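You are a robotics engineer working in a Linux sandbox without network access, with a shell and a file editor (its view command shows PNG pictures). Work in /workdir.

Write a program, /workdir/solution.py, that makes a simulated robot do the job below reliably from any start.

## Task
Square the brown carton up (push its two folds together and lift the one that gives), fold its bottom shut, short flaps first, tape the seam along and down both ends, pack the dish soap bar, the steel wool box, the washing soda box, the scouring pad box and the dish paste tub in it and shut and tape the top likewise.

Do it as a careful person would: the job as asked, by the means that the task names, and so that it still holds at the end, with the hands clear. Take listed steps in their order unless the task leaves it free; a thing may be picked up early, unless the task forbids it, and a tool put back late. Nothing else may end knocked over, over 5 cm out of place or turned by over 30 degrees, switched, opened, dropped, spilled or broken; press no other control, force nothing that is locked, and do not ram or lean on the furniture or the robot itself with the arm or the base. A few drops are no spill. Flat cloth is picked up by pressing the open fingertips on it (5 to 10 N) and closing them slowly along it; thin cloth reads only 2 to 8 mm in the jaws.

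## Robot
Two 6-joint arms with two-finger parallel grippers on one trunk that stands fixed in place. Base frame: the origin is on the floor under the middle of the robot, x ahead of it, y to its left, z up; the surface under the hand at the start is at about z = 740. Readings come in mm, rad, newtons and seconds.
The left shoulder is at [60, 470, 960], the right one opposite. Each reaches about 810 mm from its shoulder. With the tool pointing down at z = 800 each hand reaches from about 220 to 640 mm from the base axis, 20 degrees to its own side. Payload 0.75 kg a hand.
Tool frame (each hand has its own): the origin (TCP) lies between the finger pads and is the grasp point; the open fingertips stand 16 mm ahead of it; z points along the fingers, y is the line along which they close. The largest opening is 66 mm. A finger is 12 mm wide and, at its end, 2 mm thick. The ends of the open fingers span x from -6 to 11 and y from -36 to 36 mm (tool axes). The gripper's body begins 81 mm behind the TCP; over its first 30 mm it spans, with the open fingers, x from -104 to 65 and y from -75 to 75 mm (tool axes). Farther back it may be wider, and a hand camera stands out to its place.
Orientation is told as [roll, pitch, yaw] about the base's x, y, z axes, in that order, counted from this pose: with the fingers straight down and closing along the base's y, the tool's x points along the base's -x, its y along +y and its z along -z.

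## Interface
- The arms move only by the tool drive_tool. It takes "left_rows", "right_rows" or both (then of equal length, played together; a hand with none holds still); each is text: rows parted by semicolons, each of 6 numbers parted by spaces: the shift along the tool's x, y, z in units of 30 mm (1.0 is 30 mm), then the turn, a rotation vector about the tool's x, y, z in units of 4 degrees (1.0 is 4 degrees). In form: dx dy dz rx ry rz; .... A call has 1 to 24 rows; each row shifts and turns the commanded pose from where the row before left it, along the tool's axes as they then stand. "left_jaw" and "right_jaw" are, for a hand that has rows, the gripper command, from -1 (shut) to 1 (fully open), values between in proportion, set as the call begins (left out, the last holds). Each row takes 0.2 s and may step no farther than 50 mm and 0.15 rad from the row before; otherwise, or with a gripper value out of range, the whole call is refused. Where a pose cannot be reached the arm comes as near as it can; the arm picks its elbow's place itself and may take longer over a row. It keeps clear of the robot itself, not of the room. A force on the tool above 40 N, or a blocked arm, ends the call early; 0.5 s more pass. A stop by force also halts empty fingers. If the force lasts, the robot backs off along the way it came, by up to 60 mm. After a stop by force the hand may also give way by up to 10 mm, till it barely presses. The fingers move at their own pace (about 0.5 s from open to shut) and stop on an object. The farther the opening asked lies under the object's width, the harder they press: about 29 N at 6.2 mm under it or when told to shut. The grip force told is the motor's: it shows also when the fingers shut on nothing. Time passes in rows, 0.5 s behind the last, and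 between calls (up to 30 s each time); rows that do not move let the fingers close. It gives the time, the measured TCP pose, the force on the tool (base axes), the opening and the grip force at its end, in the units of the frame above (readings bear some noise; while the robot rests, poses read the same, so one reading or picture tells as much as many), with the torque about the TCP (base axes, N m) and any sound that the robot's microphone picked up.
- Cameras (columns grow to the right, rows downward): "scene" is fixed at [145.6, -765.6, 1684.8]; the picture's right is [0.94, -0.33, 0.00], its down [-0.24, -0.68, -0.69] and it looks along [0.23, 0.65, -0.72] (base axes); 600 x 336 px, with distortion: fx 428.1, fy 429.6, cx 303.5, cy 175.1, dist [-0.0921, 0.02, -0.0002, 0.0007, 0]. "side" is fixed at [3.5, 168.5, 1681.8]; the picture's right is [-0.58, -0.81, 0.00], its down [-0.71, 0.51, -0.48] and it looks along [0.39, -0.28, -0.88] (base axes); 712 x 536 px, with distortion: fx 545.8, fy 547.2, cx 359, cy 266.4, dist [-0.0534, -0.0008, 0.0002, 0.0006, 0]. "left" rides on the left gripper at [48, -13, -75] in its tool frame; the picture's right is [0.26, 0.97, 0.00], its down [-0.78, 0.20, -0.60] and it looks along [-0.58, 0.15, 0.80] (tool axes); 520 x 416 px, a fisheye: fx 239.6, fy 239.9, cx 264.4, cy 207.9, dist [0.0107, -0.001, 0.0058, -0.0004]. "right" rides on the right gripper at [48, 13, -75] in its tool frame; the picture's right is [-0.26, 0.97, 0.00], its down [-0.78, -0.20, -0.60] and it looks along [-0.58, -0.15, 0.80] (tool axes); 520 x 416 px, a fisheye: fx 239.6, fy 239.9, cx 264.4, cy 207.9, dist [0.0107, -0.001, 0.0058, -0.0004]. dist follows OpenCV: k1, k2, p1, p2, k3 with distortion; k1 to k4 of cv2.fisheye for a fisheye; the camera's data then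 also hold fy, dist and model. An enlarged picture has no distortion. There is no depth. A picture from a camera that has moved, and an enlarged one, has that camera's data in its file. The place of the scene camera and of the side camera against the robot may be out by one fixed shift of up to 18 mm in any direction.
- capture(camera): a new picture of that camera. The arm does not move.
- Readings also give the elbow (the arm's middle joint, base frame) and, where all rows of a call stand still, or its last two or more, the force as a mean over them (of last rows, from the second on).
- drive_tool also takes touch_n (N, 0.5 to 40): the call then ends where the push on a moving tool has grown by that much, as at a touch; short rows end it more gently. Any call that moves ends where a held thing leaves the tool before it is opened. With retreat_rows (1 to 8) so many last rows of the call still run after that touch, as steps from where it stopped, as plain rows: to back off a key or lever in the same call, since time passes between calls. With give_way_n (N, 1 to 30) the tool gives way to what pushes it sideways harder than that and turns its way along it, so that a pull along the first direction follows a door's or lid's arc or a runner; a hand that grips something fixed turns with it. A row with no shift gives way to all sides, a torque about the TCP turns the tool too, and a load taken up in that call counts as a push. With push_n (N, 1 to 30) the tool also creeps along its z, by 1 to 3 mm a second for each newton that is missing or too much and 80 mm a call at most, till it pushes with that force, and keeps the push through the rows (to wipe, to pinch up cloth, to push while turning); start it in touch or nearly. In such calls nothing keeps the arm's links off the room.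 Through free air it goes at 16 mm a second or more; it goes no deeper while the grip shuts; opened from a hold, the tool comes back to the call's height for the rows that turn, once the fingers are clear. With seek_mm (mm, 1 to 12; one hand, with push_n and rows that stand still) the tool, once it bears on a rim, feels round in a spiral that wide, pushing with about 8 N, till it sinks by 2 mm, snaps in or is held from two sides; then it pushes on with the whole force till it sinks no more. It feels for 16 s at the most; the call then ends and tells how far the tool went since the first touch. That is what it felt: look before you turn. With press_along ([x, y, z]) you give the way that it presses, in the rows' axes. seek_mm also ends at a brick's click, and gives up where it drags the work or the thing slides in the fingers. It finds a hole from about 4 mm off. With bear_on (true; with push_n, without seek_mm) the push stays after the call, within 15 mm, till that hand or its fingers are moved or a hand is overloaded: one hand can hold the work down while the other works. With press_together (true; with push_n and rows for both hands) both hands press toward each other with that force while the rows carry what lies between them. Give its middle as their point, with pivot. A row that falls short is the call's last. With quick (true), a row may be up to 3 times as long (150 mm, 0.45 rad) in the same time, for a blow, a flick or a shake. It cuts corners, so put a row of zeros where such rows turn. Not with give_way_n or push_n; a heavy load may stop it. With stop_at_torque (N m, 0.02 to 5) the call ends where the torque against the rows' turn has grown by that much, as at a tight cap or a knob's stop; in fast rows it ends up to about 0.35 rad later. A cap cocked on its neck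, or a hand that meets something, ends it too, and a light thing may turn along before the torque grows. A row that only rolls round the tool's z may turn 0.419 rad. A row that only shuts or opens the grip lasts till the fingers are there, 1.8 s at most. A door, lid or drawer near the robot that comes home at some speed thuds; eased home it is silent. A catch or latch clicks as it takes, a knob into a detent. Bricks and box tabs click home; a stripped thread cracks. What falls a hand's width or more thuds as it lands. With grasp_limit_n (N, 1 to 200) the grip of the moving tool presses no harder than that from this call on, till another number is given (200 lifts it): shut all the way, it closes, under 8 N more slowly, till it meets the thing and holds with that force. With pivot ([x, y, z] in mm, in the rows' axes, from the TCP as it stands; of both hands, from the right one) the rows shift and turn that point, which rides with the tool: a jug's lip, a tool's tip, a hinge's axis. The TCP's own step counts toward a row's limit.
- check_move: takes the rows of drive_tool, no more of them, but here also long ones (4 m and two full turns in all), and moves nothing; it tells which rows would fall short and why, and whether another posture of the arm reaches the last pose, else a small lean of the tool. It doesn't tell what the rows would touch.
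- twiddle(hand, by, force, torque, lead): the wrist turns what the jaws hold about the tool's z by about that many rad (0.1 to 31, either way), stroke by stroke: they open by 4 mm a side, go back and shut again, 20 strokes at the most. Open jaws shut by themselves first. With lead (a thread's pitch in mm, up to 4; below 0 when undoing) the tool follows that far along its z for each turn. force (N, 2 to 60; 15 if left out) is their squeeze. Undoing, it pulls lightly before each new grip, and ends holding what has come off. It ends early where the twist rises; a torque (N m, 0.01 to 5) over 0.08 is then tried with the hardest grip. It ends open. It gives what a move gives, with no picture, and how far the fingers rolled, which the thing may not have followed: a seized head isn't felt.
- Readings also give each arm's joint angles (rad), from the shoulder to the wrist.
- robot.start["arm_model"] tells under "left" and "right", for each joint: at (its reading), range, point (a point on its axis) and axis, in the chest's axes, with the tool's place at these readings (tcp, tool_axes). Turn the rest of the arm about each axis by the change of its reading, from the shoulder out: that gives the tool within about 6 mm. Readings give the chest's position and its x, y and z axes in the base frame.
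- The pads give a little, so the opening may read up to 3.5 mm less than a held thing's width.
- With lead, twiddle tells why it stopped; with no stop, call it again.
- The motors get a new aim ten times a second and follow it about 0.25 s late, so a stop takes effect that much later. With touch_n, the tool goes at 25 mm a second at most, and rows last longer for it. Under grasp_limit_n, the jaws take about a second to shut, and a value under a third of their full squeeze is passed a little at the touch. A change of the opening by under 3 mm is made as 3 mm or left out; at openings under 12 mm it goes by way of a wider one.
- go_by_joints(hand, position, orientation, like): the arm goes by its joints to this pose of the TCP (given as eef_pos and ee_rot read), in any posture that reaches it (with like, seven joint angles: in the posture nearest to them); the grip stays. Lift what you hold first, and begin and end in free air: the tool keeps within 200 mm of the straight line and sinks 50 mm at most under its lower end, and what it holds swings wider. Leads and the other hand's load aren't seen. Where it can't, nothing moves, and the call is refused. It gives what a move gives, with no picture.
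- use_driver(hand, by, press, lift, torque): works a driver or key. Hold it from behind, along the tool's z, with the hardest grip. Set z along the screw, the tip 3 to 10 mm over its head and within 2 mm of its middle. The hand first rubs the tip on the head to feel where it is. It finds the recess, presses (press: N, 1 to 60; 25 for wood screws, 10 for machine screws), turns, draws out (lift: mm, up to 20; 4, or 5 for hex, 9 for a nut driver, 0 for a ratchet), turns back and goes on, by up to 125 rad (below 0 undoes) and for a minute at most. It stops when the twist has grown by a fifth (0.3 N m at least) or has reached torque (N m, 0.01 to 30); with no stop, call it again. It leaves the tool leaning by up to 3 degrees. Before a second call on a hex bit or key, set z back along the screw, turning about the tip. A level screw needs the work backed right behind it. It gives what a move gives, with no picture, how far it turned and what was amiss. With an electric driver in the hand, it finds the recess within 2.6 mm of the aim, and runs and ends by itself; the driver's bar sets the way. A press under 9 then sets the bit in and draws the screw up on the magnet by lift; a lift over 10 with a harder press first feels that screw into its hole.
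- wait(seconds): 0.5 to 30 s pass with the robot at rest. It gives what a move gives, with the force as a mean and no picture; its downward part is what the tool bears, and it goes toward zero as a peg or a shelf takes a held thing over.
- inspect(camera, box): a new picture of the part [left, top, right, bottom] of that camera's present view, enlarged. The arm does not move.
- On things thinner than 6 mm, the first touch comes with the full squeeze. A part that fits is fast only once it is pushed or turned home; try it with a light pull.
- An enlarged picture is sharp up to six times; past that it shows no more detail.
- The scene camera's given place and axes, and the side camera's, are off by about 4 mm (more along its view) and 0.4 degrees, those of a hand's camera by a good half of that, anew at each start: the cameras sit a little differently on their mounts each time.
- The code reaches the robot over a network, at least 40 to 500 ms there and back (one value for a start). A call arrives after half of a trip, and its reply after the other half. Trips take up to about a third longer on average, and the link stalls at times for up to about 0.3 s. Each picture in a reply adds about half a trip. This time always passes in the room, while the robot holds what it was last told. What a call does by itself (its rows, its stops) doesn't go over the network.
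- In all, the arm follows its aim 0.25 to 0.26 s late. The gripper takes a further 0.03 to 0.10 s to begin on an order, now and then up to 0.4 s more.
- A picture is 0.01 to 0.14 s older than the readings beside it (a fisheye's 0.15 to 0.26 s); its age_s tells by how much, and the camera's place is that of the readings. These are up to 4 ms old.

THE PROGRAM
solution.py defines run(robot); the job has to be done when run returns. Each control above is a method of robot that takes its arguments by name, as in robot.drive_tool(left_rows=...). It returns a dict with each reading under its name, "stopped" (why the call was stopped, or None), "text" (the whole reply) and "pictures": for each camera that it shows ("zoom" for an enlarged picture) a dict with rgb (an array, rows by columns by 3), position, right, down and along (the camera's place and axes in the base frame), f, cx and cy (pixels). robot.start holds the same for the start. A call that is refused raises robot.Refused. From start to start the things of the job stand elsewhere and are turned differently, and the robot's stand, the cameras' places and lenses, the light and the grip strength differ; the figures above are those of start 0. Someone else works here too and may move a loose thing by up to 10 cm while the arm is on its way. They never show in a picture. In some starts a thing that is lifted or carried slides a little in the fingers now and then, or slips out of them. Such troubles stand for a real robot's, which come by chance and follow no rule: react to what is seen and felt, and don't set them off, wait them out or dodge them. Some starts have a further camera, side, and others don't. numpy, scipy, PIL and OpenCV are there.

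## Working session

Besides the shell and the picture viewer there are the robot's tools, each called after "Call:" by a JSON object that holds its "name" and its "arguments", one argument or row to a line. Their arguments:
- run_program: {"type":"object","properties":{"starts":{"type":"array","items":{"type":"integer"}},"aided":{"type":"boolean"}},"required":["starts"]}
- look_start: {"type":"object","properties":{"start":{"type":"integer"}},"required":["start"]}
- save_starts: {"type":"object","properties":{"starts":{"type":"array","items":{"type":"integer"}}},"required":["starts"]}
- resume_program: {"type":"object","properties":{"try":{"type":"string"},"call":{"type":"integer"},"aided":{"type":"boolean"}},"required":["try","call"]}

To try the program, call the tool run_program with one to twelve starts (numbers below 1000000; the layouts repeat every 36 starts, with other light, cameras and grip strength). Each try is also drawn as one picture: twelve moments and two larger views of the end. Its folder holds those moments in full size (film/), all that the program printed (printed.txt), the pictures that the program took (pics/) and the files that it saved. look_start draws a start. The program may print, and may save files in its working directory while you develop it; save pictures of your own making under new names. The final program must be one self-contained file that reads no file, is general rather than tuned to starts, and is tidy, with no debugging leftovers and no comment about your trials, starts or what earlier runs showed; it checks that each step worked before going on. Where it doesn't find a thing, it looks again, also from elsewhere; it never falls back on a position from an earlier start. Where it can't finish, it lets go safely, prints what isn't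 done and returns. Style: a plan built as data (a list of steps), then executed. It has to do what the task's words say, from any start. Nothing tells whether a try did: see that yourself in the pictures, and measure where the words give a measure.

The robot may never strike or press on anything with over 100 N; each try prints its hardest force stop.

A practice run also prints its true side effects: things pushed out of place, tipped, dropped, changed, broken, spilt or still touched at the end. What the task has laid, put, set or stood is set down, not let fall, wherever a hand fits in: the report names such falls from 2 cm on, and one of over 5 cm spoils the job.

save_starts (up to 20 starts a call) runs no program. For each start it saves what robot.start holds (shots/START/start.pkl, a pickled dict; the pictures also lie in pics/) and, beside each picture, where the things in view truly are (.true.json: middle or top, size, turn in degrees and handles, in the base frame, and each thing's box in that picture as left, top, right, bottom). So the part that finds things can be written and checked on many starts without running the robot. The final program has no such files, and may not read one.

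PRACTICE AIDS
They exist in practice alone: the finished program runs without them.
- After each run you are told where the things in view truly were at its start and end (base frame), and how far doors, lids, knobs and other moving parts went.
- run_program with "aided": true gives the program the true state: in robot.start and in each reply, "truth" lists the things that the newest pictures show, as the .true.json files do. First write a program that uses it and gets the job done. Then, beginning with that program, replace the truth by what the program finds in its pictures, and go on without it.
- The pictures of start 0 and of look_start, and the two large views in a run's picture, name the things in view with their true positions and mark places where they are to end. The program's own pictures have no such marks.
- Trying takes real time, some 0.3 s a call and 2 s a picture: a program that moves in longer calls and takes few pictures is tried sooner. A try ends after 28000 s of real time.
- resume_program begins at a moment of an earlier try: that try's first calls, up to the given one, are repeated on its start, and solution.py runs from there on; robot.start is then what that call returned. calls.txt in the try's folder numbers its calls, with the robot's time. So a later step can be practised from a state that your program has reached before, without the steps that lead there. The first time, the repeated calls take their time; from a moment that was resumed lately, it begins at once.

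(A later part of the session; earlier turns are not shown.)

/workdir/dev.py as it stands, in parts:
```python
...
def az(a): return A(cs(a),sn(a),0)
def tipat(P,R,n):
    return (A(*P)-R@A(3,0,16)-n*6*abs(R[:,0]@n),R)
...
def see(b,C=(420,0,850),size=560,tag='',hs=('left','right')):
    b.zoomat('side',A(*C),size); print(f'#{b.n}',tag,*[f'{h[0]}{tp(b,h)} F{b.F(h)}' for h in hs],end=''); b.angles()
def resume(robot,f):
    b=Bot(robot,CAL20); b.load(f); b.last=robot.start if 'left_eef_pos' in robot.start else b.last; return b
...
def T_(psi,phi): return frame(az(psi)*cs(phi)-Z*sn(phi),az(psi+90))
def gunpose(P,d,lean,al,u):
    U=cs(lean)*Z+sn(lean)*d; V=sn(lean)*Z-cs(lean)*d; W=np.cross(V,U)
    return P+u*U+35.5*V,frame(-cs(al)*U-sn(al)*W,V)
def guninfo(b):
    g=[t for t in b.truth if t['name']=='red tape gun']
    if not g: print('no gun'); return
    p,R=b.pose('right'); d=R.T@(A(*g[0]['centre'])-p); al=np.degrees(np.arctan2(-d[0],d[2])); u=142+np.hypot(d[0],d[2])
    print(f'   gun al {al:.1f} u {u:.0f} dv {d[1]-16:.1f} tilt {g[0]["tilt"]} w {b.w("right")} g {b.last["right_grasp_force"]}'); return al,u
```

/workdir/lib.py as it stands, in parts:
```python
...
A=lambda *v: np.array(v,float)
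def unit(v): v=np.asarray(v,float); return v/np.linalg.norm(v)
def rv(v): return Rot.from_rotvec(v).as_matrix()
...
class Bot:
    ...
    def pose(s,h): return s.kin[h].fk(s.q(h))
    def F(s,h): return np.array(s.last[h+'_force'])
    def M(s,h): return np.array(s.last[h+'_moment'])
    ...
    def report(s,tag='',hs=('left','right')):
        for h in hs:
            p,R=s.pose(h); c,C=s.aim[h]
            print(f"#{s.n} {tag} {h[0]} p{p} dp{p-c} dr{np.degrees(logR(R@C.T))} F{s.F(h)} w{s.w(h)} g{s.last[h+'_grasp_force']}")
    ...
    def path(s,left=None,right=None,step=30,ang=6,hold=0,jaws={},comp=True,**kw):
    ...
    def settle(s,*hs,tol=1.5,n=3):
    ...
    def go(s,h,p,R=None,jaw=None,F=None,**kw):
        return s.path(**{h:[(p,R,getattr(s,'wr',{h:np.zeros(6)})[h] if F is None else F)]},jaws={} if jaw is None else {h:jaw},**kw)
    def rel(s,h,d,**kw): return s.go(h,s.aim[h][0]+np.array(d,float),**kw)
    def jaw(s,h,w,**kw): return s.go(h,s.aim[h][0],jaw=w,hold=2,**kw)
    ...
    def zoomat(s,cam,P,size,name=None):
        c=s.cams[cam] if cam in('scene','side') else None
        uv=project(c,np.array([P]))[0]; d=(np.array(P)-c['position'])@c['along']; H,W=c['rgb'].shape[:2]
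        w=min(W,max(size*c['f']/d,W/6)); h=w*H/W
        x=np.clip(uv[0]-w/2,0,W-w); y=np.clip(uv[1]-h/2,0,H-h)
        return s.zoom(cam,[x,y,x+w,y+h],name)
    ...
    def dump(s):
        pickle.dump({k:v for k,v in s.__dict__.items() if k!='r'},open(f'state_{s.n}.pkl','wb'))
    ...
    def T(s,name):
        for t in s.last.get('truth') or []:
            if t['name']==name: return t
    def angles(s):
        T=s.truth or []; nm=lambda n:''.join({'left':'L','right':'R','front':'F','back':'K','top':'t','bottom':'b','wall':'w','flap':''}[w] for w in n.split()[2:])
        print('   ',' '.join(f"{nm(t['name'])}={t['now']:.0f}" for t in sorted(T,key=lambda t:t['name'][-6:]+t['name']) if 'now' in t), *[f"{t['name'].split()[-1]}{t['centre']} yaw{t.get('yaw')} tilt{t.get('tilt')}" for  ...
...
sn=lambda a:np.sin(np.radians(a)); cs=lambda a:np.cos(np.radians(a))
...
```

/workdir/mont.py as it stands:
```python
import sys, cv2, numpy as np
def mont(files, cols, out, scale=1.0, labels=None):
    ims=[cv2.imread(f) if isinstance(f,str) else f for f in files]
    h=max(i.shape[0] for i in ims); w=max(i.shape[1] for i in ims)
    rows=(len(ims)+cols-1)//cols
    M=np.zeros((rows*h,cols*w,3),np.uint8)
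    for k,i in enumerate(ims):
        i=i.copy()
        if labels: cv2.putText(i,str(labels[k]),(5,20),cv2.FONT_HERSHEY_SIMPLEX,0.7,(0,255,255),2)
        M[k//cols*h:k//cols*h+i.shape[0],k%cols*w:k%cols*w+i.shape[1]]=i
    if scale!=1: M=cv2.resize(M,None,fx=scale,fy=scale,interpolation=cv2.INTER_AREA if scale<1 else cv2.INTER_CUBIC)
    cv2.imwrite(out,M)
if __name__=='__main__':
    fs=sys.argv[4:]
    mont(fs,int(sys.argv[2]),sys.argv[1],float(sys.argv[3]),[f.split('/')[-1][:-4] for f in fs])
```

```bash
cd /workdir && cat > solution.py <<'EOF'
import sys; sys.path.insert(0,'/workdir')
from dev import *
def run(robot):
    b=resume(robot,'/workdir/runs/035_start20/state_141.pkl'); V=(400,0,900)
    c=A(400,1,912); d=az(150); n=np.cross(Z,d); RL=T_(-110,35)
    L=lambda s,t,z,f=0:(*tipat(c-s*d-t*n+(z+2)*Z,RL,-Z),-f*Z)
    R1=b.aim['left'][1]
    b.path(left=[tipat(c-31*n+6*Z,R1,-Z)],step=8)
    b.path(left=[L(30,20,6)],step=8); see(b,V,450)
    b.path(left=[L(42,-10,5),L(42,-10,0,14)],step=8,hold=1); see(b,V,450)
    RR=b.aim['right'][1]
    b.path(right=[tipat(c+31*n+14*Z,RR,-Z),(A(330,-120,1010),RR)],step=15); see(b,V,450)
    print([t for t in b.truth if 'inside' in t['name']])
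    b.path(right=[(A(400,-250,1020),T_(60,50)),(A(620,-220,900),T_(60,45)),(A(677,-135,815),T_(60,45))],jaws={'right':66})
    b.go('right',[677,-135,779],step=10); R=T_(65,48)
    b.go('right',[590,-125,779],R,step=10); b.go('right',[612,-125,779],R,step=10); b.go('right',[620,-108,768],R,step=10); b.settle('right')
    b.jaw('right',0)
    def sg(): b.zoomat('side',b.pose('right')[0]-A(0,0,120),450); guninfo(b)
    G=A(0,0,4)
    b.path(right=[([615,-125,880],T_(62,48),G),([590,-170,1020],T_(50,45),G),([520,-240,1070],T_(45,38),G)],step=10,ang=3,hold=3); sg()
    b.jaw('right',0,grasp_limit_n=14); b.rel('right',[0,0,0],hold=5)
    b.jaw('right',0,grasp_limit_n=200); sg(); b.report(); b.angles()
    b.dump()
EOF
```

```text
(no output)
```

Call:
{"name": "resume_program", "arguments": {
  "try": "035_start20",
  "call": 141,
  "aided": true
}}

```text
start 20: the program ran to its end; ended at 508 s after 21 calls; force stops 0; side effects: ct box back bottom is still touched; ct box front bottom is still touched; ct gun is still touched; picture: runs/041_start20/film.png
truly, at the start (base frame, mm): brown carton middle [441.0, 70.0, 742.0], turned -90.0 degrees; dish soap bar middle [344.0, -255.0, 755.0], turned -88.0 degrees; brown carton inside top [396.0, 70.0, 813.0], turned -90.0 degrees; steel wool box middle [425.0, -255.0, 760.0], turned -92.0 degrees; washing soda box middle [506.0, -255.0, 758.0], turned -89.0 degrees; scouring pad box middle [587.0, -255.0, 759.0], turned -91.0 degrees; dish paste tub middle [650.0, -343.0, 759.0], turned -104.0 degrees; brown carton left wall middle [441.0, 100.0, 748.0], turned to 2.0 degrees (shut 90.0, open 0.0); brown carton left bottom flap middle [359.0, 100.0, 748.0], turned to 0.0 degrees (shut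 90.0, open 0.0); folded blue t-shirt middle [461.0, -424.0, 770.0], turned -89.0 degrees; brown carton front bottom flap middle [355.0, 70.0, 742.0], turned to 0.0 degrees (shut 90.0, open 0.0); folded cream t-shirt middle [467.0, -419.0, 750.0], turned -91.0 degrees; brown carton left top flap middle [523.0, 100.0, 748.0], turned to 0.0 degrees (shut 90.0, open 0.0); brown carton front top flap middle [527.0, 70.0, 742.0], turned to 0.0 degrees (shut 90.0, open 0.0); brown carton back wall middle [441.0, -70.0, 751.0], turned to 178.0 degrees (shut 90.0, open 0.0); brown carton back bottom flap middle [355.0, -70.0, 751.0], turned to 0.0 degrees (shut 90.0, open 0.0)
truly, at the end (base frame, mm): brown carton middle [362.0, -61.0, 861.0], turned -31.0 degrees; dish soap bar middle [344.0, -255.0, 755.0], turned -88.0 degrees; brown carton inside top [399.0, 0.0, 906.0], turned -31.0 degrees; steel wool box middle [425.0, -256.0, 760.0], turned -92.0 degrees; washing soda box middle [506.0, -255.0, 758.0], turned -89.0 degrees; scouring pad box middle [587.0, -255.0, 759.0], turned -91.0 degrees; dish paste tub middle [650.0, -343.0, 759.0], turned -104.0 degrees; brown carton right bottom flap middle [460.0, -35.0, 908.0], turned to 90.4 degrees (shut 90.0, open 0.0); brown carton back bottom flap middle [424.0, 27.0, 914.0], turned to 86.9 degrees (shut 90.0, open 0.0); brown carton front bottom flap middle [381.0, -31.0, 912.0], turned to 90.4 degrees (shut 90.0, open 0.0); brown carton right wall middle [489.0, -55.0, 861.0], turned to 87.2 degrees (shut 90.0, open 0.0); brown carton left bottom flap middle [345.0, 31.0, 908.0], turned to 90.1 degrees (shut 90.0, open 0.0); brown carton back wall middle [442.0, 58.0, 861.0], turned to 92.8 degrees (shut 90.0,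 open 0.0); red tape gun middle [515.0, -222.0, 967.0], turned -133.0 degrees; brown carton left wall middle [315.0, 51.0, 861.0], turned to 87.2 degrees (shut 90.0, open 0.0); brown carton right top flap middle [489.0, -55.0, 779.0], turned to -0.0 degrees (shut 90.0, open 0.0)
truly, parts that move: brown carton left wall turns from 90 (shut) to 0 (open) degrees: 2 at the start, 2 to 88.6 on the way, 87.2 at the end; brown carton left bottom flap turns from 90 (shut) to 0 (open) degrees: 0 at the start, 0 to 90.1 on the way, 90.1 at the end; brown carton front bottom flap turns from 90 (shut) to 0 (open) degrees: 0 at the start, -1 to 90.4 on the way, 90.4 at the end; brown carton left top flap turns from 90 (shut) to 0 (open) degrees: 0 at the start, 0 to 0 on the way, -0 at the end; brown carton front top flap turns from 90 (shut) to 0 (open) degrees: 0 at the start, -1.4 to 1.8 on the way, -1.4 at the end; brown carton back wall turns from 90 (shut) to 0 (open) degrees: 178 at the start, 91.4 to 178 on the way, 92.8 at the end; brown carton back bottom flap turns from 90 (shut) to 0 (open) degrees: 0 at the start, 0 to 90.3 on the way, 86.9 at the end; brown carton right bottom flap turns from 90 (shut) to 0 (open) degrees: 87.1 at the start, 87 to 90.5 on the way, 90.4 at the end
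#144  l[435.5   3.4 928.1] F[-9.2  6.9  3.2] r[383.3 -24.4 914.5] F[-1.6 -2.9 15.8]    Kw=93 Kb=80 Fb=90 Lb=90 Rb=90 Kt=3 Ft=-1 Lw=87 Rw=87 carton[364.0, -57.0, 861.0] yaw-31.0 tilt90
#146  l[430.6 -26.3 918.6] F[-3.5  7.5 19.9] r[383.5 -24.5 914.4] F[-1.4 -4.3 14.5]    Kw=93 Kb=87 Fb=90 Lb=90 Rb=90 Ft=-1 Rt=-0 Lw=87 Rw=87 carton[364.0, -57.0, 861.0] yaw-31.0 tilt90
#148  l[428.9 -28.9 918.9] F[-6.6  7.1 18.5] r[ 331.  -113.   993.2] F[3.9 6.7 0.9]    Kw=93 Kb=87 Fb=90 Lb=90 Rb=90 Kt=0 Rt=-0 Lw=87 Rw=87 carton[363.0, -60.0, 861.0] yaw-31.0 tilt90
[{'name': 'brown carton inside', 'top': [400.0, 1.0, 906.0], 'size': [188.0, 128.0], 'yaw': -31.0}]
far 586 IKWARN #149 right minq5 0.70 err 0 dq 0.19 q [0.37, 1.13, 0.7, 0.69, 0.77, -1.05]
far 588 IKWARN #150 right minq5 0.73 err 0 dq 0.02 q [0.37, 1.2, 0.69, 0.72, 0.73, -1.1]
   gun al -16.6 u 242 dv 0.0 tilt 62 w 21.6 g 32.6
   gun al -46.7 u 241 dv 0.5 tilt 94 w 21.6 g 32.3
#162  l p[432.2 -19.7 930.3] dp[-3.1 -1.8 -0.3] dr[ 0.4 -0.5 -0.2] F[ 0.   1.8 20.8] w0.0 g23.7
#162  r p[ 520.6 -239.7 1065.2] dp[ 0.6  0.3 -4.8] dr[-0.2  0.1  0.4] F[ 4.9  1.6 -5.4] w21.6 g32.3
    Kw=93 Kb=87 Fb=90 Lb=90 Rb=90 Rt=-0 Lw=87 Rw=87 carton[362.0, -61.0, 861.0] yaw-31.0 tilt90 gun[515.0, -222.0, 967.0] yaw-133.0 tilt94
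```

```bash
cd /workdir && cat > solution.py <<'EOF'
import sys; sys.path.insert(0,'/workdir')
from dev import *
def run(robot):
    b=resume(robot,'/workdir/runs/041_start20/state_162.pkl'); V=(400,0,900)
    c=A(400,0,912); d=az(-31); al,u=-46.7,241
    def G(s,z,lean,fs=0,fz=0):
        P=c+s*d+z*Z; p,R=gunpose(P,d,lean,al,u); f=fs*d+fz*Z
        return p,R,A(0,0,4)+f,np.cross(P-p,f)/1000
    def look(s,z,tag=''):
        P=c+s*d+z*Z
        b.zoomat('side',P,260); b.zoomat('scene',P,260); print(f'#{b.n}',tag,'Fr',b.F('right'),'M',np.round(b.M('right'),2).tolist(),'dp',b.pose('right')[0]-b.aim['right'][0]); guninfo(b); b.angles()
    p,R=b.aim['right']
    b.path(right=[(p+A(-20,20,110),R,A(0,0,4)),G(-60,60,5),G(-145,40,5),G(-140,-55,5)],step=15,ang=3,hold=2); look(-110,-40,'pre')
    b.path(right=[G(-120,-55,5),G(-115,-55,5,3)],step=5,hold=2); look(-110,-40,'touch')
    b.path(right=[G(-115,-5,5,3)],step=5,hold=2); look(-110,-20,'up')
    b.path(right=[G(-112,8,5,2,-2),G(-103,14,8,0,-4),G(-30,14,12,0,-6)],step=5,hold=2); look(-70,0,'top')
    print([t for t in b.truth if 'tape' in t['name']])
    b.dump()
EOF
```

```text
(no output)
```

Call:
{"name": "resume_program", "arguments": {
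  "try": "041_start20",
  "call": 162,
  "aided": true
}}

```text
start 20: the program ran to its end; ended at 532 s after 14 calls; force stops 0; side effects: ct box back bottom is still touched; ct box front bottom is still touched; ct gun is still touched; picture: runs/042_start20/film.png
truly, at the start (base frame, mm): brown carton middle [441.0, 70.0, 742.0], turned -90.0 degrees; dish soap bar middle [344.0, -255.0, 755.0], turned -88.0 degrees; brown carton inside top [396.0, 70.0, 813.0], turned -90.0 degrees; steel wool box middle [425.0, -255.0, 760.0], turned -92.0 degrees; washing soda box middle [506.0, -255.0, 758.0], turned -89.0 degrees; scouring pad box middle [587.0, -255.0, 759.0], turned -91.0 degrees; dish paste tub middle [650.0, -343.0, 759.0], turned -104.0 degrees; brown carton left wall middle [441.0, 100.0, 748.0], turned to 2.0 degrees (shut 90.0, open 0.0); brown carton left bottom flap middle [359.0, 100.0, 748.0], turned to 0.0 degrees (shut 90.0, open 0.0); folded blue t-shirt middle [461.0, -424.0, 770.0], turned -89.0 degrees; brown carton front bottom flap middle [355.0, 70.0, 742.0], turned to 0.0 degrees (shut 90.0, open 0.0); folded cream t-shirt middle [467.0, -419.0, 750.0], turned -91.0 degrees; brown carton left top flap middle [523.0, 100.0, 748.0], turned to 0.0 degrees (shut 90.0, open 0.0); brown carton front top flap middle [527.0, 70.0, 742.0], turned to 0.0 degrees (shut 90.0, open 0.0); brown carton back wall middle [441.0, -70.0, 751.0], turned to 178.0 degrees (shut 90.0, open 0.0); brown carton back bottom flap middle [355.0, -70.0, 751.0], turned to 0.0 degrees (shut 90.0, open 0.0)
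truly, at the end (base frame, mm): brown carton middle [362.0, -62.0, 861.0], turned -31.0 degrees; dish soap bar middle [344.0, -255.0, 755.0], turned -88.0 degrees; brown carton inside top [400.0, 0.0, 906.0], turned -31.0 degrees; steel wool box middle [425.0, -256.0, 760.0], turned -92.0 degrees; washing soda box middle [506.0, -255.0, 758.0], turned -89.0 degrees; scouring pad box middle [587.0, -255.0, 759.0], turned -91.0 degrees; dish paste tub middle [650.0, -343.0, 759.0], turned -104.0 degrees; brown carton right bottom flap middle [460.0, -35.0, 908.0], turned to 90.5 degrees (shut 90.0, open 0.0); brown carton back bottom flap middle [424.0, 27.0, 914.0], turned to 86.9 degrees (shut 90.0, open 0.0); brown carton front bottom flap middle [381.0, -31.0, 912.0], turned to 90.4 degrees (shut 90.0, open 0.0); brown carton right wall middle [489.0, -55.0, 861.0], turned to 87.3 degrees (shut 90.0, open 0.0); brown carton left bottom flap middle [345.0, 31.0, 908.0], turned to 90.1 degrees (shut 90.0, open 0.0); brown carton back wall middle [442.0, 58.0, 861.0], turned to 92.7 degrees (shut 90.0, open 0.0); red tape gun middle [351.0, 27.0, 1074.0], turned -167.0 degrees; brown carton left wall middle [315.0, 51.0, 861.0], turned to 87.3 degrees (shut 90.0, open 0.0); brown carton right top flap middle [489.0, -55.0, 779.0], turned to -0.0 degrees (shut 90.0, open 0.0)
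truly, parts that move: brown carton left wall turns from 90 (shut) to 0 (open) degrees: 2 at the start, 2 to 87.3 on the way, 87.3 at the end; brown carton left bottom flap turns from 90 (shut) to 0 (open) degrees: 0 at the start, 0 to 90.1 on the way, 90.1 at the end; brown carton front bottom flap turns from 90 (shut) to 0 (open) degrees: 0 at the start, 0 to 90.4 on the way, 90.4 at the end; brown carton left top flap turns from 90 (shut) to 0 (open) degrees: 0 at the start, 0 to 0 on the way, 0 at the end; brown carton front top flap turns from 90 (shut) to 0 (open) degrees: 0 at the start, -1.4 to 0 on the way, -1.4 at the end; brown carton back wall turns from 90 (shut) to 0 (open) degrees: 178 at the start, 92.7 to 178 on the way, 92.7 at the end; brown carton back bottom flap turns from 90 (shut) to 0 (open) degrees: 0 at the start, 0 to 90.3 on the way, 86.9 at the end; brown carton right bottom flap turns from 90 (shut) to 0 (open) degrees: 90 at the start, 90 to 90.5 on the way, 90.5 at the end
#166 pre Fr [ 4.9 12.  -1.6] M [-0.2, -0.02, -0.03] dp [-1.8  2.8 -9.7]
   gun al -46.2 u 239 dv 0.3 tilt 100 w 21.6 g 32.4
    Kw=93 Kb=87 Fb=90 Lb=90 Rb=90 Rt=-0 Lw=87 Rw=87 carton[362.0, -61.0, 861.0] yaw-31.0 tilt90 gun[246.0, 93.0, 995.0] yaw-141.0 tilt100
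#169 touch Fr [ 2.  13.4 -0.9] M [0.18, 0.45, -0.16] dp [ 1.7  1.2 -8.8]
   gun al -45.9 u 239 dv 1.7 tilt 100 w 21.6 g 32.7
    Kw=93 Kb=87 Fb=90 Lb=90 Rb=90 Rt=-0 Lw=87 Rw=87 carton[362.0, -61.0, 861.0] yaw-31.0 tilt90 gun[270.0, 80.0, 996.0] yaw-147.0 tilt100
#172 up Fr [-6.6 -8.5 -9.5] M [0.38, 0.27, -0.13] dp [ 1.4 -0.3 -2.5]
   gun al -46.0 u 239 dv 1.9 tilt 99 w 21.6 g 32.3
    Kw=93 Kb=87 Fb=90 Lb=90 Rb=90 Rt=-0 Lw=87 Rw=87 carton[362.0, -61.0, 861.0] yaw-31.0 tilt90 gun[270.0, 79.0, 1052.0] yaw-150.0 tilt99
#176 top Fr [-6.1 -6.2 -2.4] M [0.12, 0.06, -0.08] dp [-3.5  3.3 -2.5]
   gun al -47.9 u 240 dv 1.0 tilt 101 w 21.6 g 32.1
    Kw=93 Kb=87 Fb=90 Lb=90 Rb=90 Rt=-0 Lw=87 Rw=87 carton[362.0, -62.0, 861.0] yaw-31.0 tilt90 gun[351.0, 27.0, 1074.0] yaw-167.0 tilt101
[{'name': 'red tape gun', 'centre': [351.0, 27.0, 1074.0], 'size': [307.0, 125.0, 58.0], 'yaw': -167.0, 'tilt': 101, 'foot_top_z': [908.0, 1240.0], 'handles': [[391.0, 24.0, 1160.0]]}]
```

```bash
cd /workdir/runs/042_start20 && ls && python3 ../../mont.py ../../v/m.png 4 0.6 *_zside.png *_zscene.png
```

```text
165_zside.pkl
165_zside.png
166_zscene.pkl
166_zscene.png
168_zside.pkl
168_zside.png
169_zscene.pkl
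169_zscene.png
171_zside.pkl
171_zside.png
172_zscene.pkl
172_zscene.png
175_zside.pkl
175_zside.png
176_zscene.pkl
176_zscene.png
calls.txt
film
film.png
pics
printed.txt
solution.py
state_176.pkl
```

View /workdir/v/m.png

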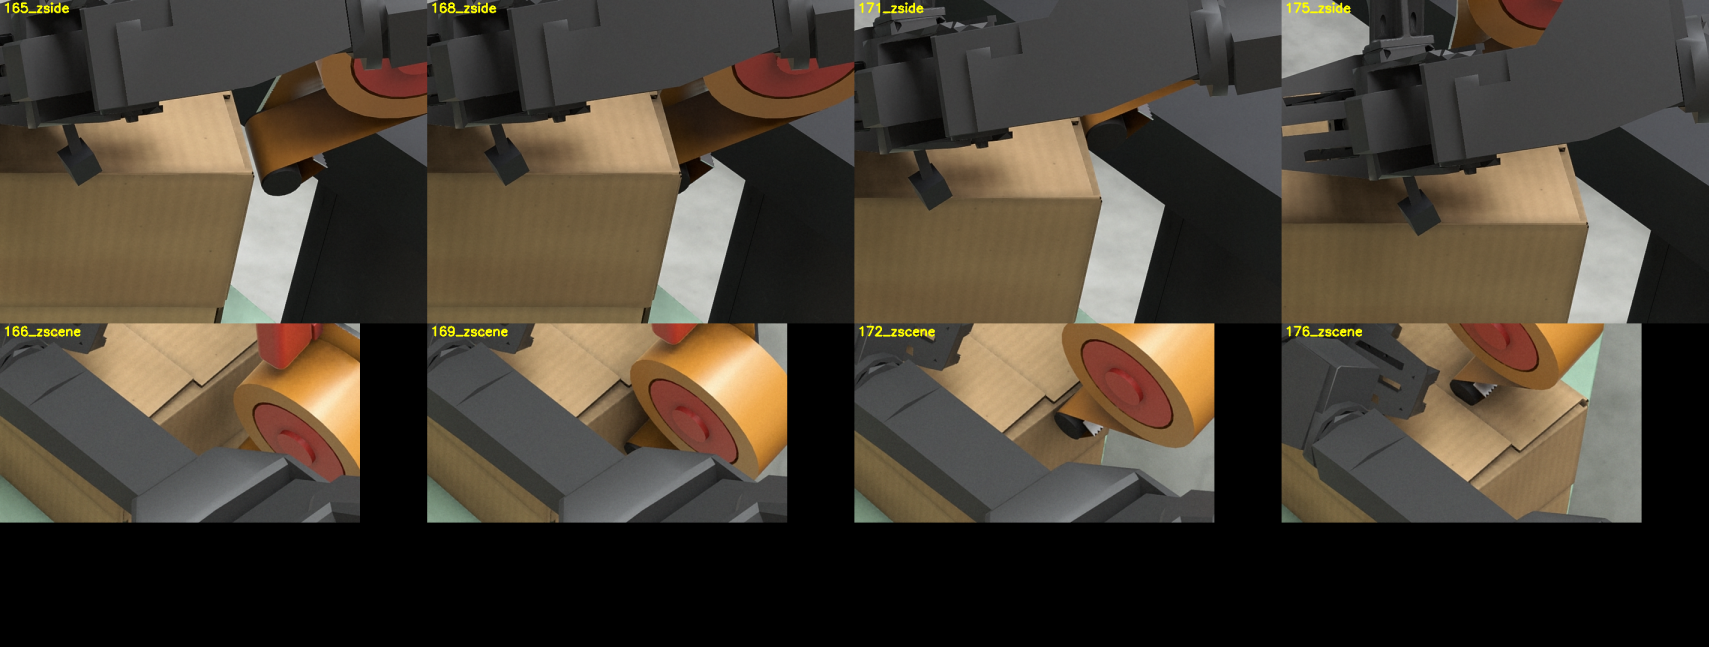

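```bash
cd /workdir/runs/042_start20 && python3 ../../mont.py ../../v/m.png 2 1.3 165_zside.png 171_zside.png 172_zscene.png 176_zscene.png
```

```text
(no output)
```

View /workdir/v/m.png

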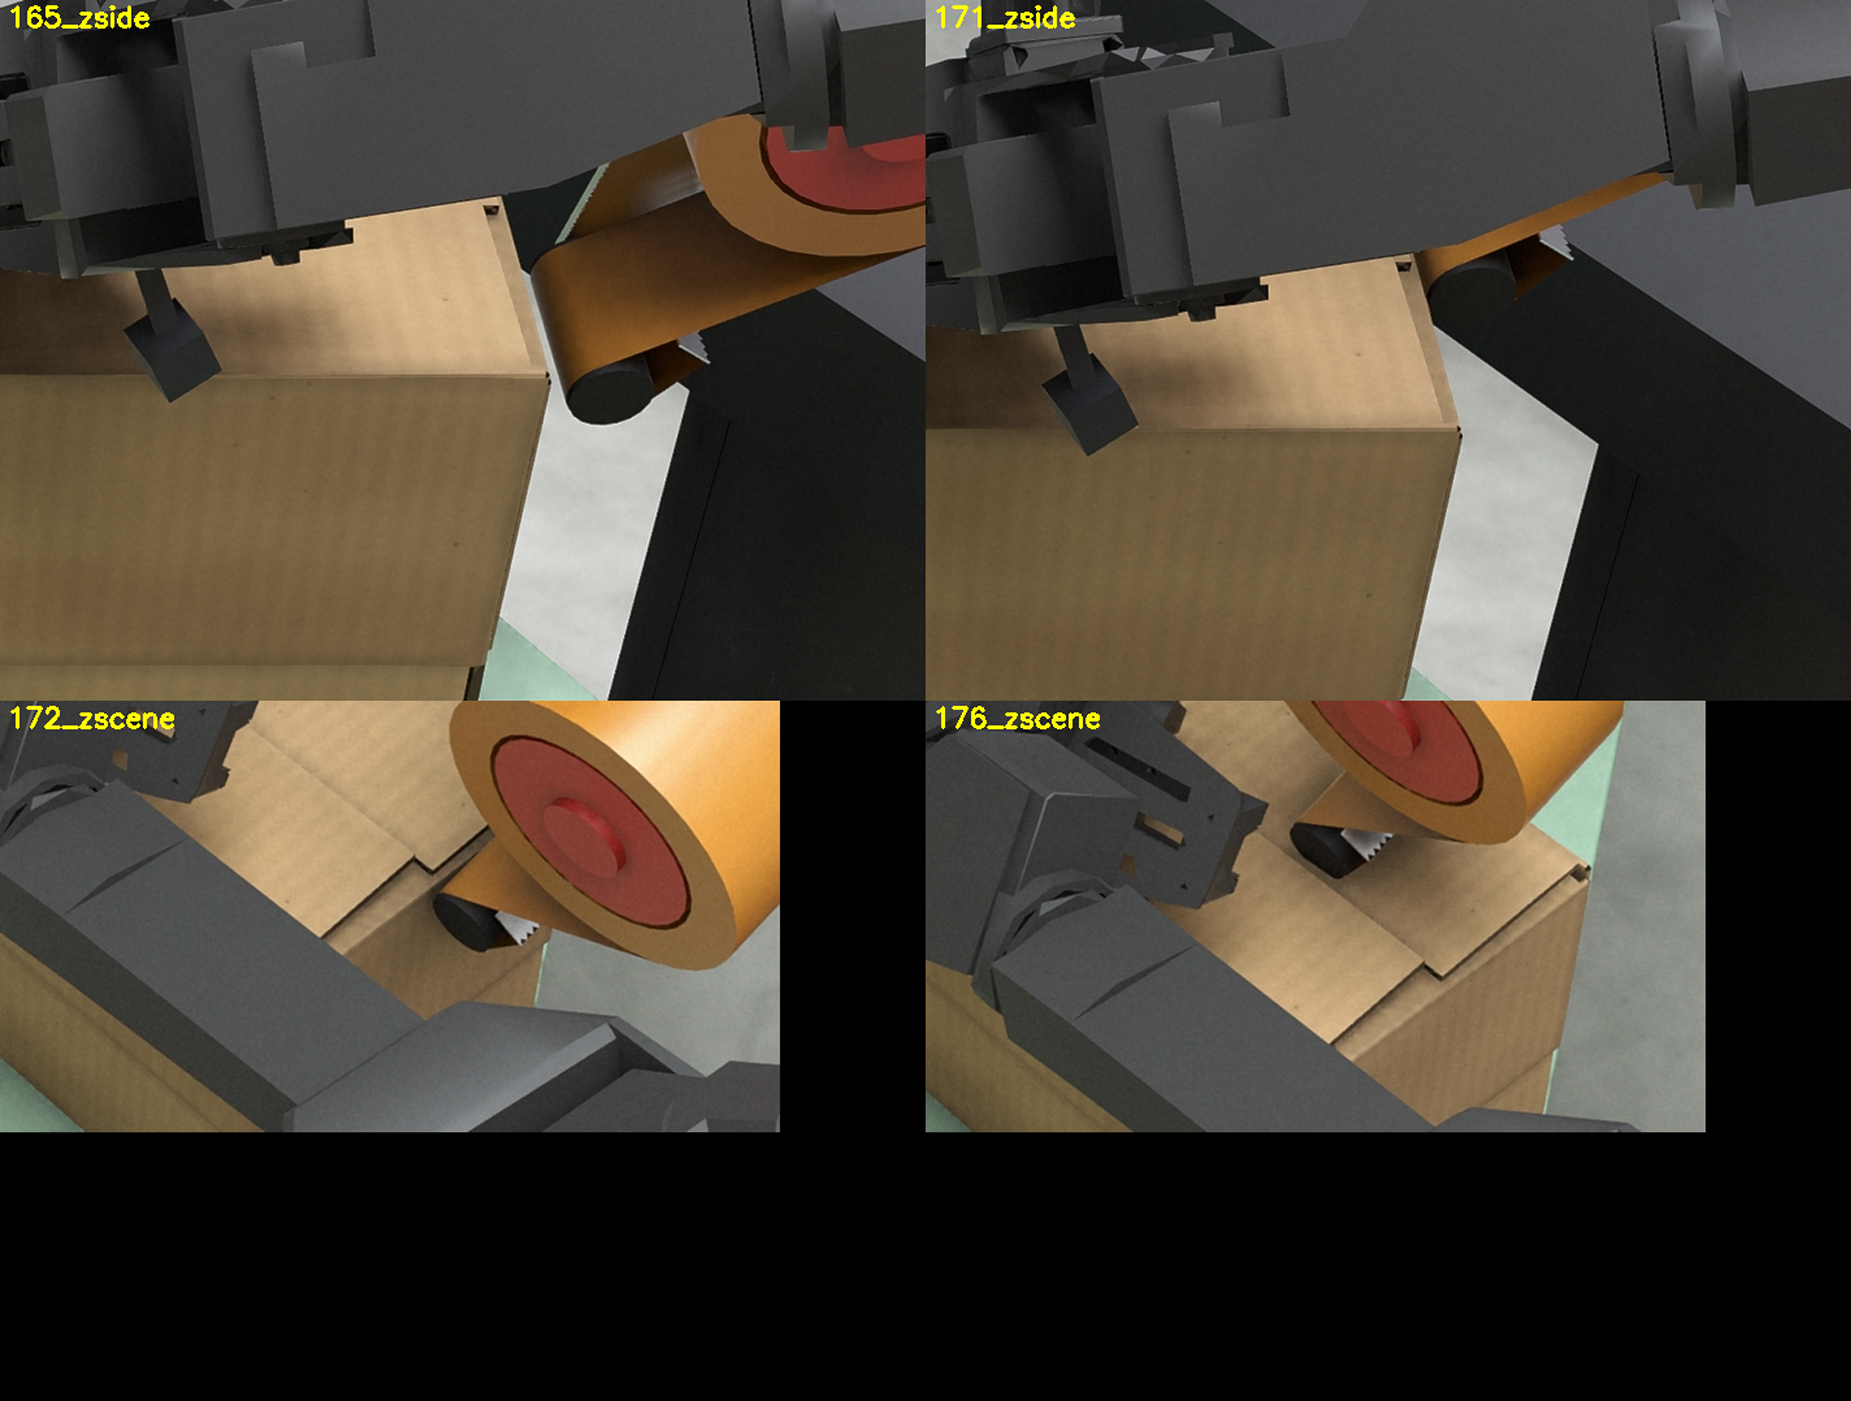

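```bash
cd /workdir && cat >> dev.py <<'EOF'
def gunfix(b):
    g=[t for t in b.truth if t['name']=='red tape gun']
    if not g: print('no gun'); return
    g=g[0]; p,R=b.pose('right'); c=R.T@(A(*g['centre'])-p); h=R.T@(A(*g['handles'][0])-p); V=A(0,1,0)
    U=h-c; U=unit(U-V*(U@V)); ro=c-142*U-51.5*V
    print(f'   gun al {np.degrees(np.arctan2(U[0],-U[2])):.1f} roller {ro} handle {h} tilt {g["tilt"]} world roller {p+R@ro}')
    return ro,np.c_[U,V,np.cross(U,V)]
def gunat(gm,P,d,lean,roll=0):
    U=cs(lean)*Z+sn(lean)*d; V=sn(lean)*Z-cs(lean)*d; R=rv(d*np.radians(roll))@np.c_[U,V,np.cross(U,V)]@gm[1].T
    return P-R@gm[0],R
EOF
cat > solution.py <<'EOF'
import sys; sys.path.insert(0,'/workdir')
from dev import *
def run(robot):
    b=resume(robot,'/workdir/runs/041_start20/state_162.pkl'); V=(400,0,900)
    c=A(400,0,912); d=az(-31); b.zoomat('side',b.pose('right')[0]-A(0,0,120),450); gm=gunfix(b)
    def G(s,z,lean,fs=0,fz=0):
        P=c+s*d+z*Z; p,R=gunat(gm,P,d,lean); f=fs*d+fz*Z
        return p,R,A(0,0,5)+f,np.cross(P-p,f)/1000
    def look(s,z,tag=''):
        P=c+s*d+z*Z
        b.zoomat('side',P+100*Z,360); print(f'#{b.n}',tag,'Fr',b.F('right'),'M',np.round(b.M('right'),2).tolist(),'dp',b.pose('right')[0]-b.aim['right'][0]); g=gunfix(b); b.angles()
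        if g: p,R=b.pose('right'); e=p+R@g[0]-c; print('   s,t,z',A(e@d,e@np.cross(Z,d),e[2]))
        b.zoomat('scene',P,260)
    p,R=b.aim['right']
    b.path(right=[(p+A(-20,20,110),R,A(0,0,5)),G(-60,60,5),G(-145,40,5),G(-140,-55,5)],step=15,ang=3,hold=2); look(-110,-40,'pre')
    b.path(right=[G(-120,-55,5),G(-115,-55,5,5)],step=5,hold=2); look(-110,-40,'touch')
    b.path(right=[G(-115,-5,5,5)],step=5,hold=2); look(-110,-20,'up')
    b.path(right=[G(-112,8,5,3,-3),G(-103,14,8,0,-6),G(-30,12,12,0,-10)],step=5,hold=2); look(-70,0,'top')
    print([t for t in b.truth if 'tape' in t['name']])
    b.dump()
EOF
```

```text
(no output)
```

Call:
{"name": "resume_program", "arguments": {
  "try": "041_start20",
  "call": 162,
  "aided": true
}}

```text
start 20: the program ran to its end; ended at 531 s after 15 calls; force stops 0; side effects: ct box back bottom is still touched; ct box front bottom is still touched; ct gun is still touched; picture: runs/043_start20/film.png
truly, at the start (base frame, mm): brown carton middle [441.0, 70.0, 742.0], turned -90.0 degrees; dish soap bar middle [344.0, -255.0, 755.0], turned -88.0 degrees; brown carton inside top [396.0, 70.0, 813.0], turned -90.0 degrees; steel wool box middle [425.0, -255.0, 760.0], turned -92.0 degrees; washing soda box middle [506.0, -255.0, 758.0], turned -89.0 degrees; scouring pad box middle [587.0, -255.0, 759.0], turned -91.0 degrees; dish paste tub middle [650.0, -343.0, 759.0], turned -104.0 degrees; brown carton left wall middle [441.0, 100.0, 748.0], turned to 2.0 degrees (shut 90.0, open 0.0); brown carton left bottom flap middle [359.0, 100.0, 748.0], turned to 0.0 degrees (shut 90.0, open 0.0); folded blue t-shirt middle [461.0, -424.0, 770.0], turned -89.0 degrees; brown carton front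 bottom flap middle [355.0, 70.0, 742.0], turned to 0.0 degrees (shut 90.0, open 0.0); folded cream t-shirt middle [467.0, -419.0, 750.0], turned -91.0 degrees; brown carton left top flap middle [523.0, 100.0, 748.0], turned to 0.0 degrees (shut 90.0, open 0.0); brown carton front top flap middle [527.0, 70.0, 742.0], turned to 0.0 degrees (shut 90.0, open 0.0); brown carton back wall middle [441.0, -70.0, 751.0], turned to 178.0 degrees (shut 90.0, open 0.0); brown carton back bottom flap middle [355.0, -70.0, 751.0], turned to 0.0 degrees (shut 90.0, open 0.0)
truly, at the end (base frame, mm): dish soap bar middle [344.0, -255.0, 755.0], turned -88.0 degrees; brown carton inside top [400.0, 0.0, 906.0], turned -31.0 degrees; steel wool box middle [425.0, -256.0, 760.0], turned -92.0 degrees; washing soda box middle [506.0, -255.0, 758.0], turned -89.0 degrees; scouring pad box middle [587.0, -255.0, 759.0], turned -91.0 degrees; dish paste tub middle [650.0, -343.0, 759.0], turned -104.0 degrees; brown carton right bottom flap middle [460.0, -35.0, 908.0], turned to 90.4 degrees (shut 90.0, open 0.0); brown carton back bottom flap middle [424.0, 27.0, 914.0], turned to 86.9 degrees (shut 90.0, open 0.0); brown carton front bottom flap middle [381.0, -31.0, 912.0], turned to 90.4 degrees (shut 90.0, open 0.0); brown carton right wall middle [489.0, -55.0, 861.0], turned to 87.3 degrees (shut 90.0, open 0.0); brown carton left bottom flap middle [345.0, 31.0, 908.0], turned to 90.1 degrees (shut 90.0, open 0.0); brown carton back wall middle [442.0, 58.0, 861.0], turned to 92.7 degrees (shut 90.0, open 0.0); red tape gun middle [323.0, 45.0, 1068.0], turned 155.0 degrees; brown carton left wall middle [315.0, 51.0, 861.0], turned to 87.3 degrees (shut 90.0, open 0.0);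 brown carton right top flap middle [489.0, -55.0, 779.0], turned to -0.0 degrees (shut 90.0, open 0.0); brown carton back top flap middle [443.0, 58.0, 775.0], turned to -0.9 degrees (shut 90.0, open 0.0)
truly, parts that move: brown carton left wall turns from 90 (shut) to 0 (open) degrees: 2 at the start, 2 to 87.3 on the way, 87.3 at the end; brown carton left bottom flap turns from 90 (shut) to 0 (open) degrees: 0 at the start, 0 to 90.1 on the way, 90.1 at the end; brown carton front bottom flap turns from 90 (shut) to 0 (open) degrees: 0 at the start, 0 to 90.4 on the way, 90.4 at the end; brown carton left top flap turns from 90 (shut) to 0 (open) degrees: 0 at the start, 0 to 0 on the way, 0 at the end; brown carton front top flap turns from 90 (shut) to 0 (open) degrees: 0 at the start, 0 to 0 on the way, 0 at the end; brown carton back wall turns from 90 (shut) to 0 (open) degrees: 178 at the start, 92.7 to 178 on the way, 92.7 at the end; brown carton back bottom flap turns from 90 (shut) to 0 (open) degrees: 0 at the start, 0 to 86.9 on the way, 86.9 at the end; brown carton right bottom flap turns from 90 (shut) to 0 (open) degrees: 90.4 at the start, 90.4 to 90.4 on the way, 90.4 at the end
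   gun al -56.1 roller [189.6 -35.1 146.9] handle [-5.6 -0.7 15.6] tilt 94 world roller [ 544.4 -265.8  825.4]
#166 pre Fr [ 0.9  6.6 -1.6] M [-0.3, 0.02, -0.07] dp [-1.3  2.  -5.2]
   gun al -55.8 roller [187.3 -35.8 147. ] handle [-7.4 -1.7 14.8] tilt 90 world roller [284.4  71.6 854. ]
    Kw=93 Kb=87 Fb=90 Lb=90 Rb=90 Rt=-0 Lw=87 Rw=87 carton[362.0, -61.0, 861.0] yaw-31.0 tilt90 gun[248.0, 93.0, 999.0] yaw150.0 tilt90
   s,t,z [-136.     1.8  -58. ]
#169 touch Fr [ 0.4 12.5 -2.4] M [0.33, 0.6, -0.03] dp [ 4.6  0.  -6. ]
   gun al -55.6 roller [187.  -32.3 147.5] handle [-7.2 -1.4 14.7] tilt 90 world roller [310.4  56.3 853.4]
    Kw=93 Kb=87 Fb=90 Lb=90 Rb=90 Rt=-0 Lw=87 Rw=87 carton[362.0, -61.0, 861.0] yaw-31.0 tilt90 gun[273.0, 79.0, 998.0] yaw153.0 tilt90
   s,t,z [-105.8    2.1  -58.6]
#172 up Fr [-2.8  3.  -8.9] M [0.52, 0.44, 0.0] dp [ 4.9  0.4 -7.6]
   gun al -55.8 roller [186.7 -31.6 146.6] handle [-7.  -2.2 14.9] tilt 90 world roller [310.9  55.2 902.7]
    Kw=93 Kb=87 Fb=90 Lb=90 Rb=90 Rt=-0 Lw=87 Rw=87 carton[362.0, -61.0, 861.0] yaw-31.0 tilt90 gun[273.0, 79.0, 1047.0] yaw152.0 tilt90
   s,t,z [-104.8    1.4   -9.3]
  [174] heard: rip
  [175] heard: rip
#176 top Fr [-11.   -1.4  -4.7] M [0.93, 0.88, -0.13] dp [-12.7  11.2 -15.9]
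   gun al -55.9 roller [186.5 -17.7 144.7] handle [-3.9 -1.2 15.8] tilt 94 world roller [328.7  33.5 917.5]
    Kw=93 Kb=87 Fb=90 Lb=90 Rb=90 Rt=-0 Lw=87 Rw=87 carton[362.0, -62.0, 861.0] yaw-31.0 tilt90 gun[323.0, 45.0, 1068.0] yaw155.0 tilt94
   s,t,z [-78.3  -8.    5.5]
[{'name': 'red tape gun', 'centre': [323.0, 45.0, 1068.0], 'size': [307.0, 125.0, 58.0], 'yaw': 155.0, 'tilt': 94, 'foot_top_z': [901.0, 1235.0], 'handles': [[374.0, 18.0, 1143.0]]}]
```

```bash
cd /workdir/runs/043_start20 && python3 ../../mont.py ../../v/m.png 2 1.2 171_zside.png 175_zside.png 172_zscene.png 176_zscene.png
```

```text
[ WARN:0@0.019] global loadsave.cpp:275 findDecoder imread_('171_zside.png'): can't open/read file: check file path/integrity
[ WARN:0@0.020] global loadsave.cpp:275 findDecoder imread_('175_zside.png'): can't open/read file: check file path/integrity
[ WARN:0@0.020] global loadsave.cpp:275 findDecoder imread_('172_zscene.png'): can't open/read file: check file path/integrity
[ WARN:0@0.020] global loadsave.cpp:275 findDecoder imread_('176_zscene.png'): can't open/read file: check file path/integrity
Traceback (most recent call last):
  File "/workdir/runs/043_start20/../../mont.py", line 15, in <module>
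    mont(fs,int(sys.argv[2]),sys.argv[1],float(sys.argv[3]),[f.split('/')[-1][:-4] for f in fs])
    ~~~~^^^^^^^^^^^^^^^^^^^^^^^^^^^^^^^^^^^^^^^^^^^^^^^^^^^^^^^^^^^^^^^^^^^^^^^^^^^^^^^^^^^^^^^^
  File "/workdir/runs/043_start20/../../mont.py", line 4, in mont
    h=max(i.shape[0] for i in ims); w=max(i.shape[1] for i in ims)
  File "/workdir/runs/043_start20/../../mont.py", line 4, in <genexpr>
    h=max(i.shape[0] for i in ims); w=max(i.shape[1] for i in ims)
          ^^^^^^^
AttributeError: 'NoneType' object has no attribute 'shape'
```

```bash
cd /workdir/runs/043_start20 && python3 ../../mont.py ../../v/m.png 2 1.1 $(ls *_zside.png | tail -2) $(ls *_zscene.png | tail -2)
```

```text
(no output)
```

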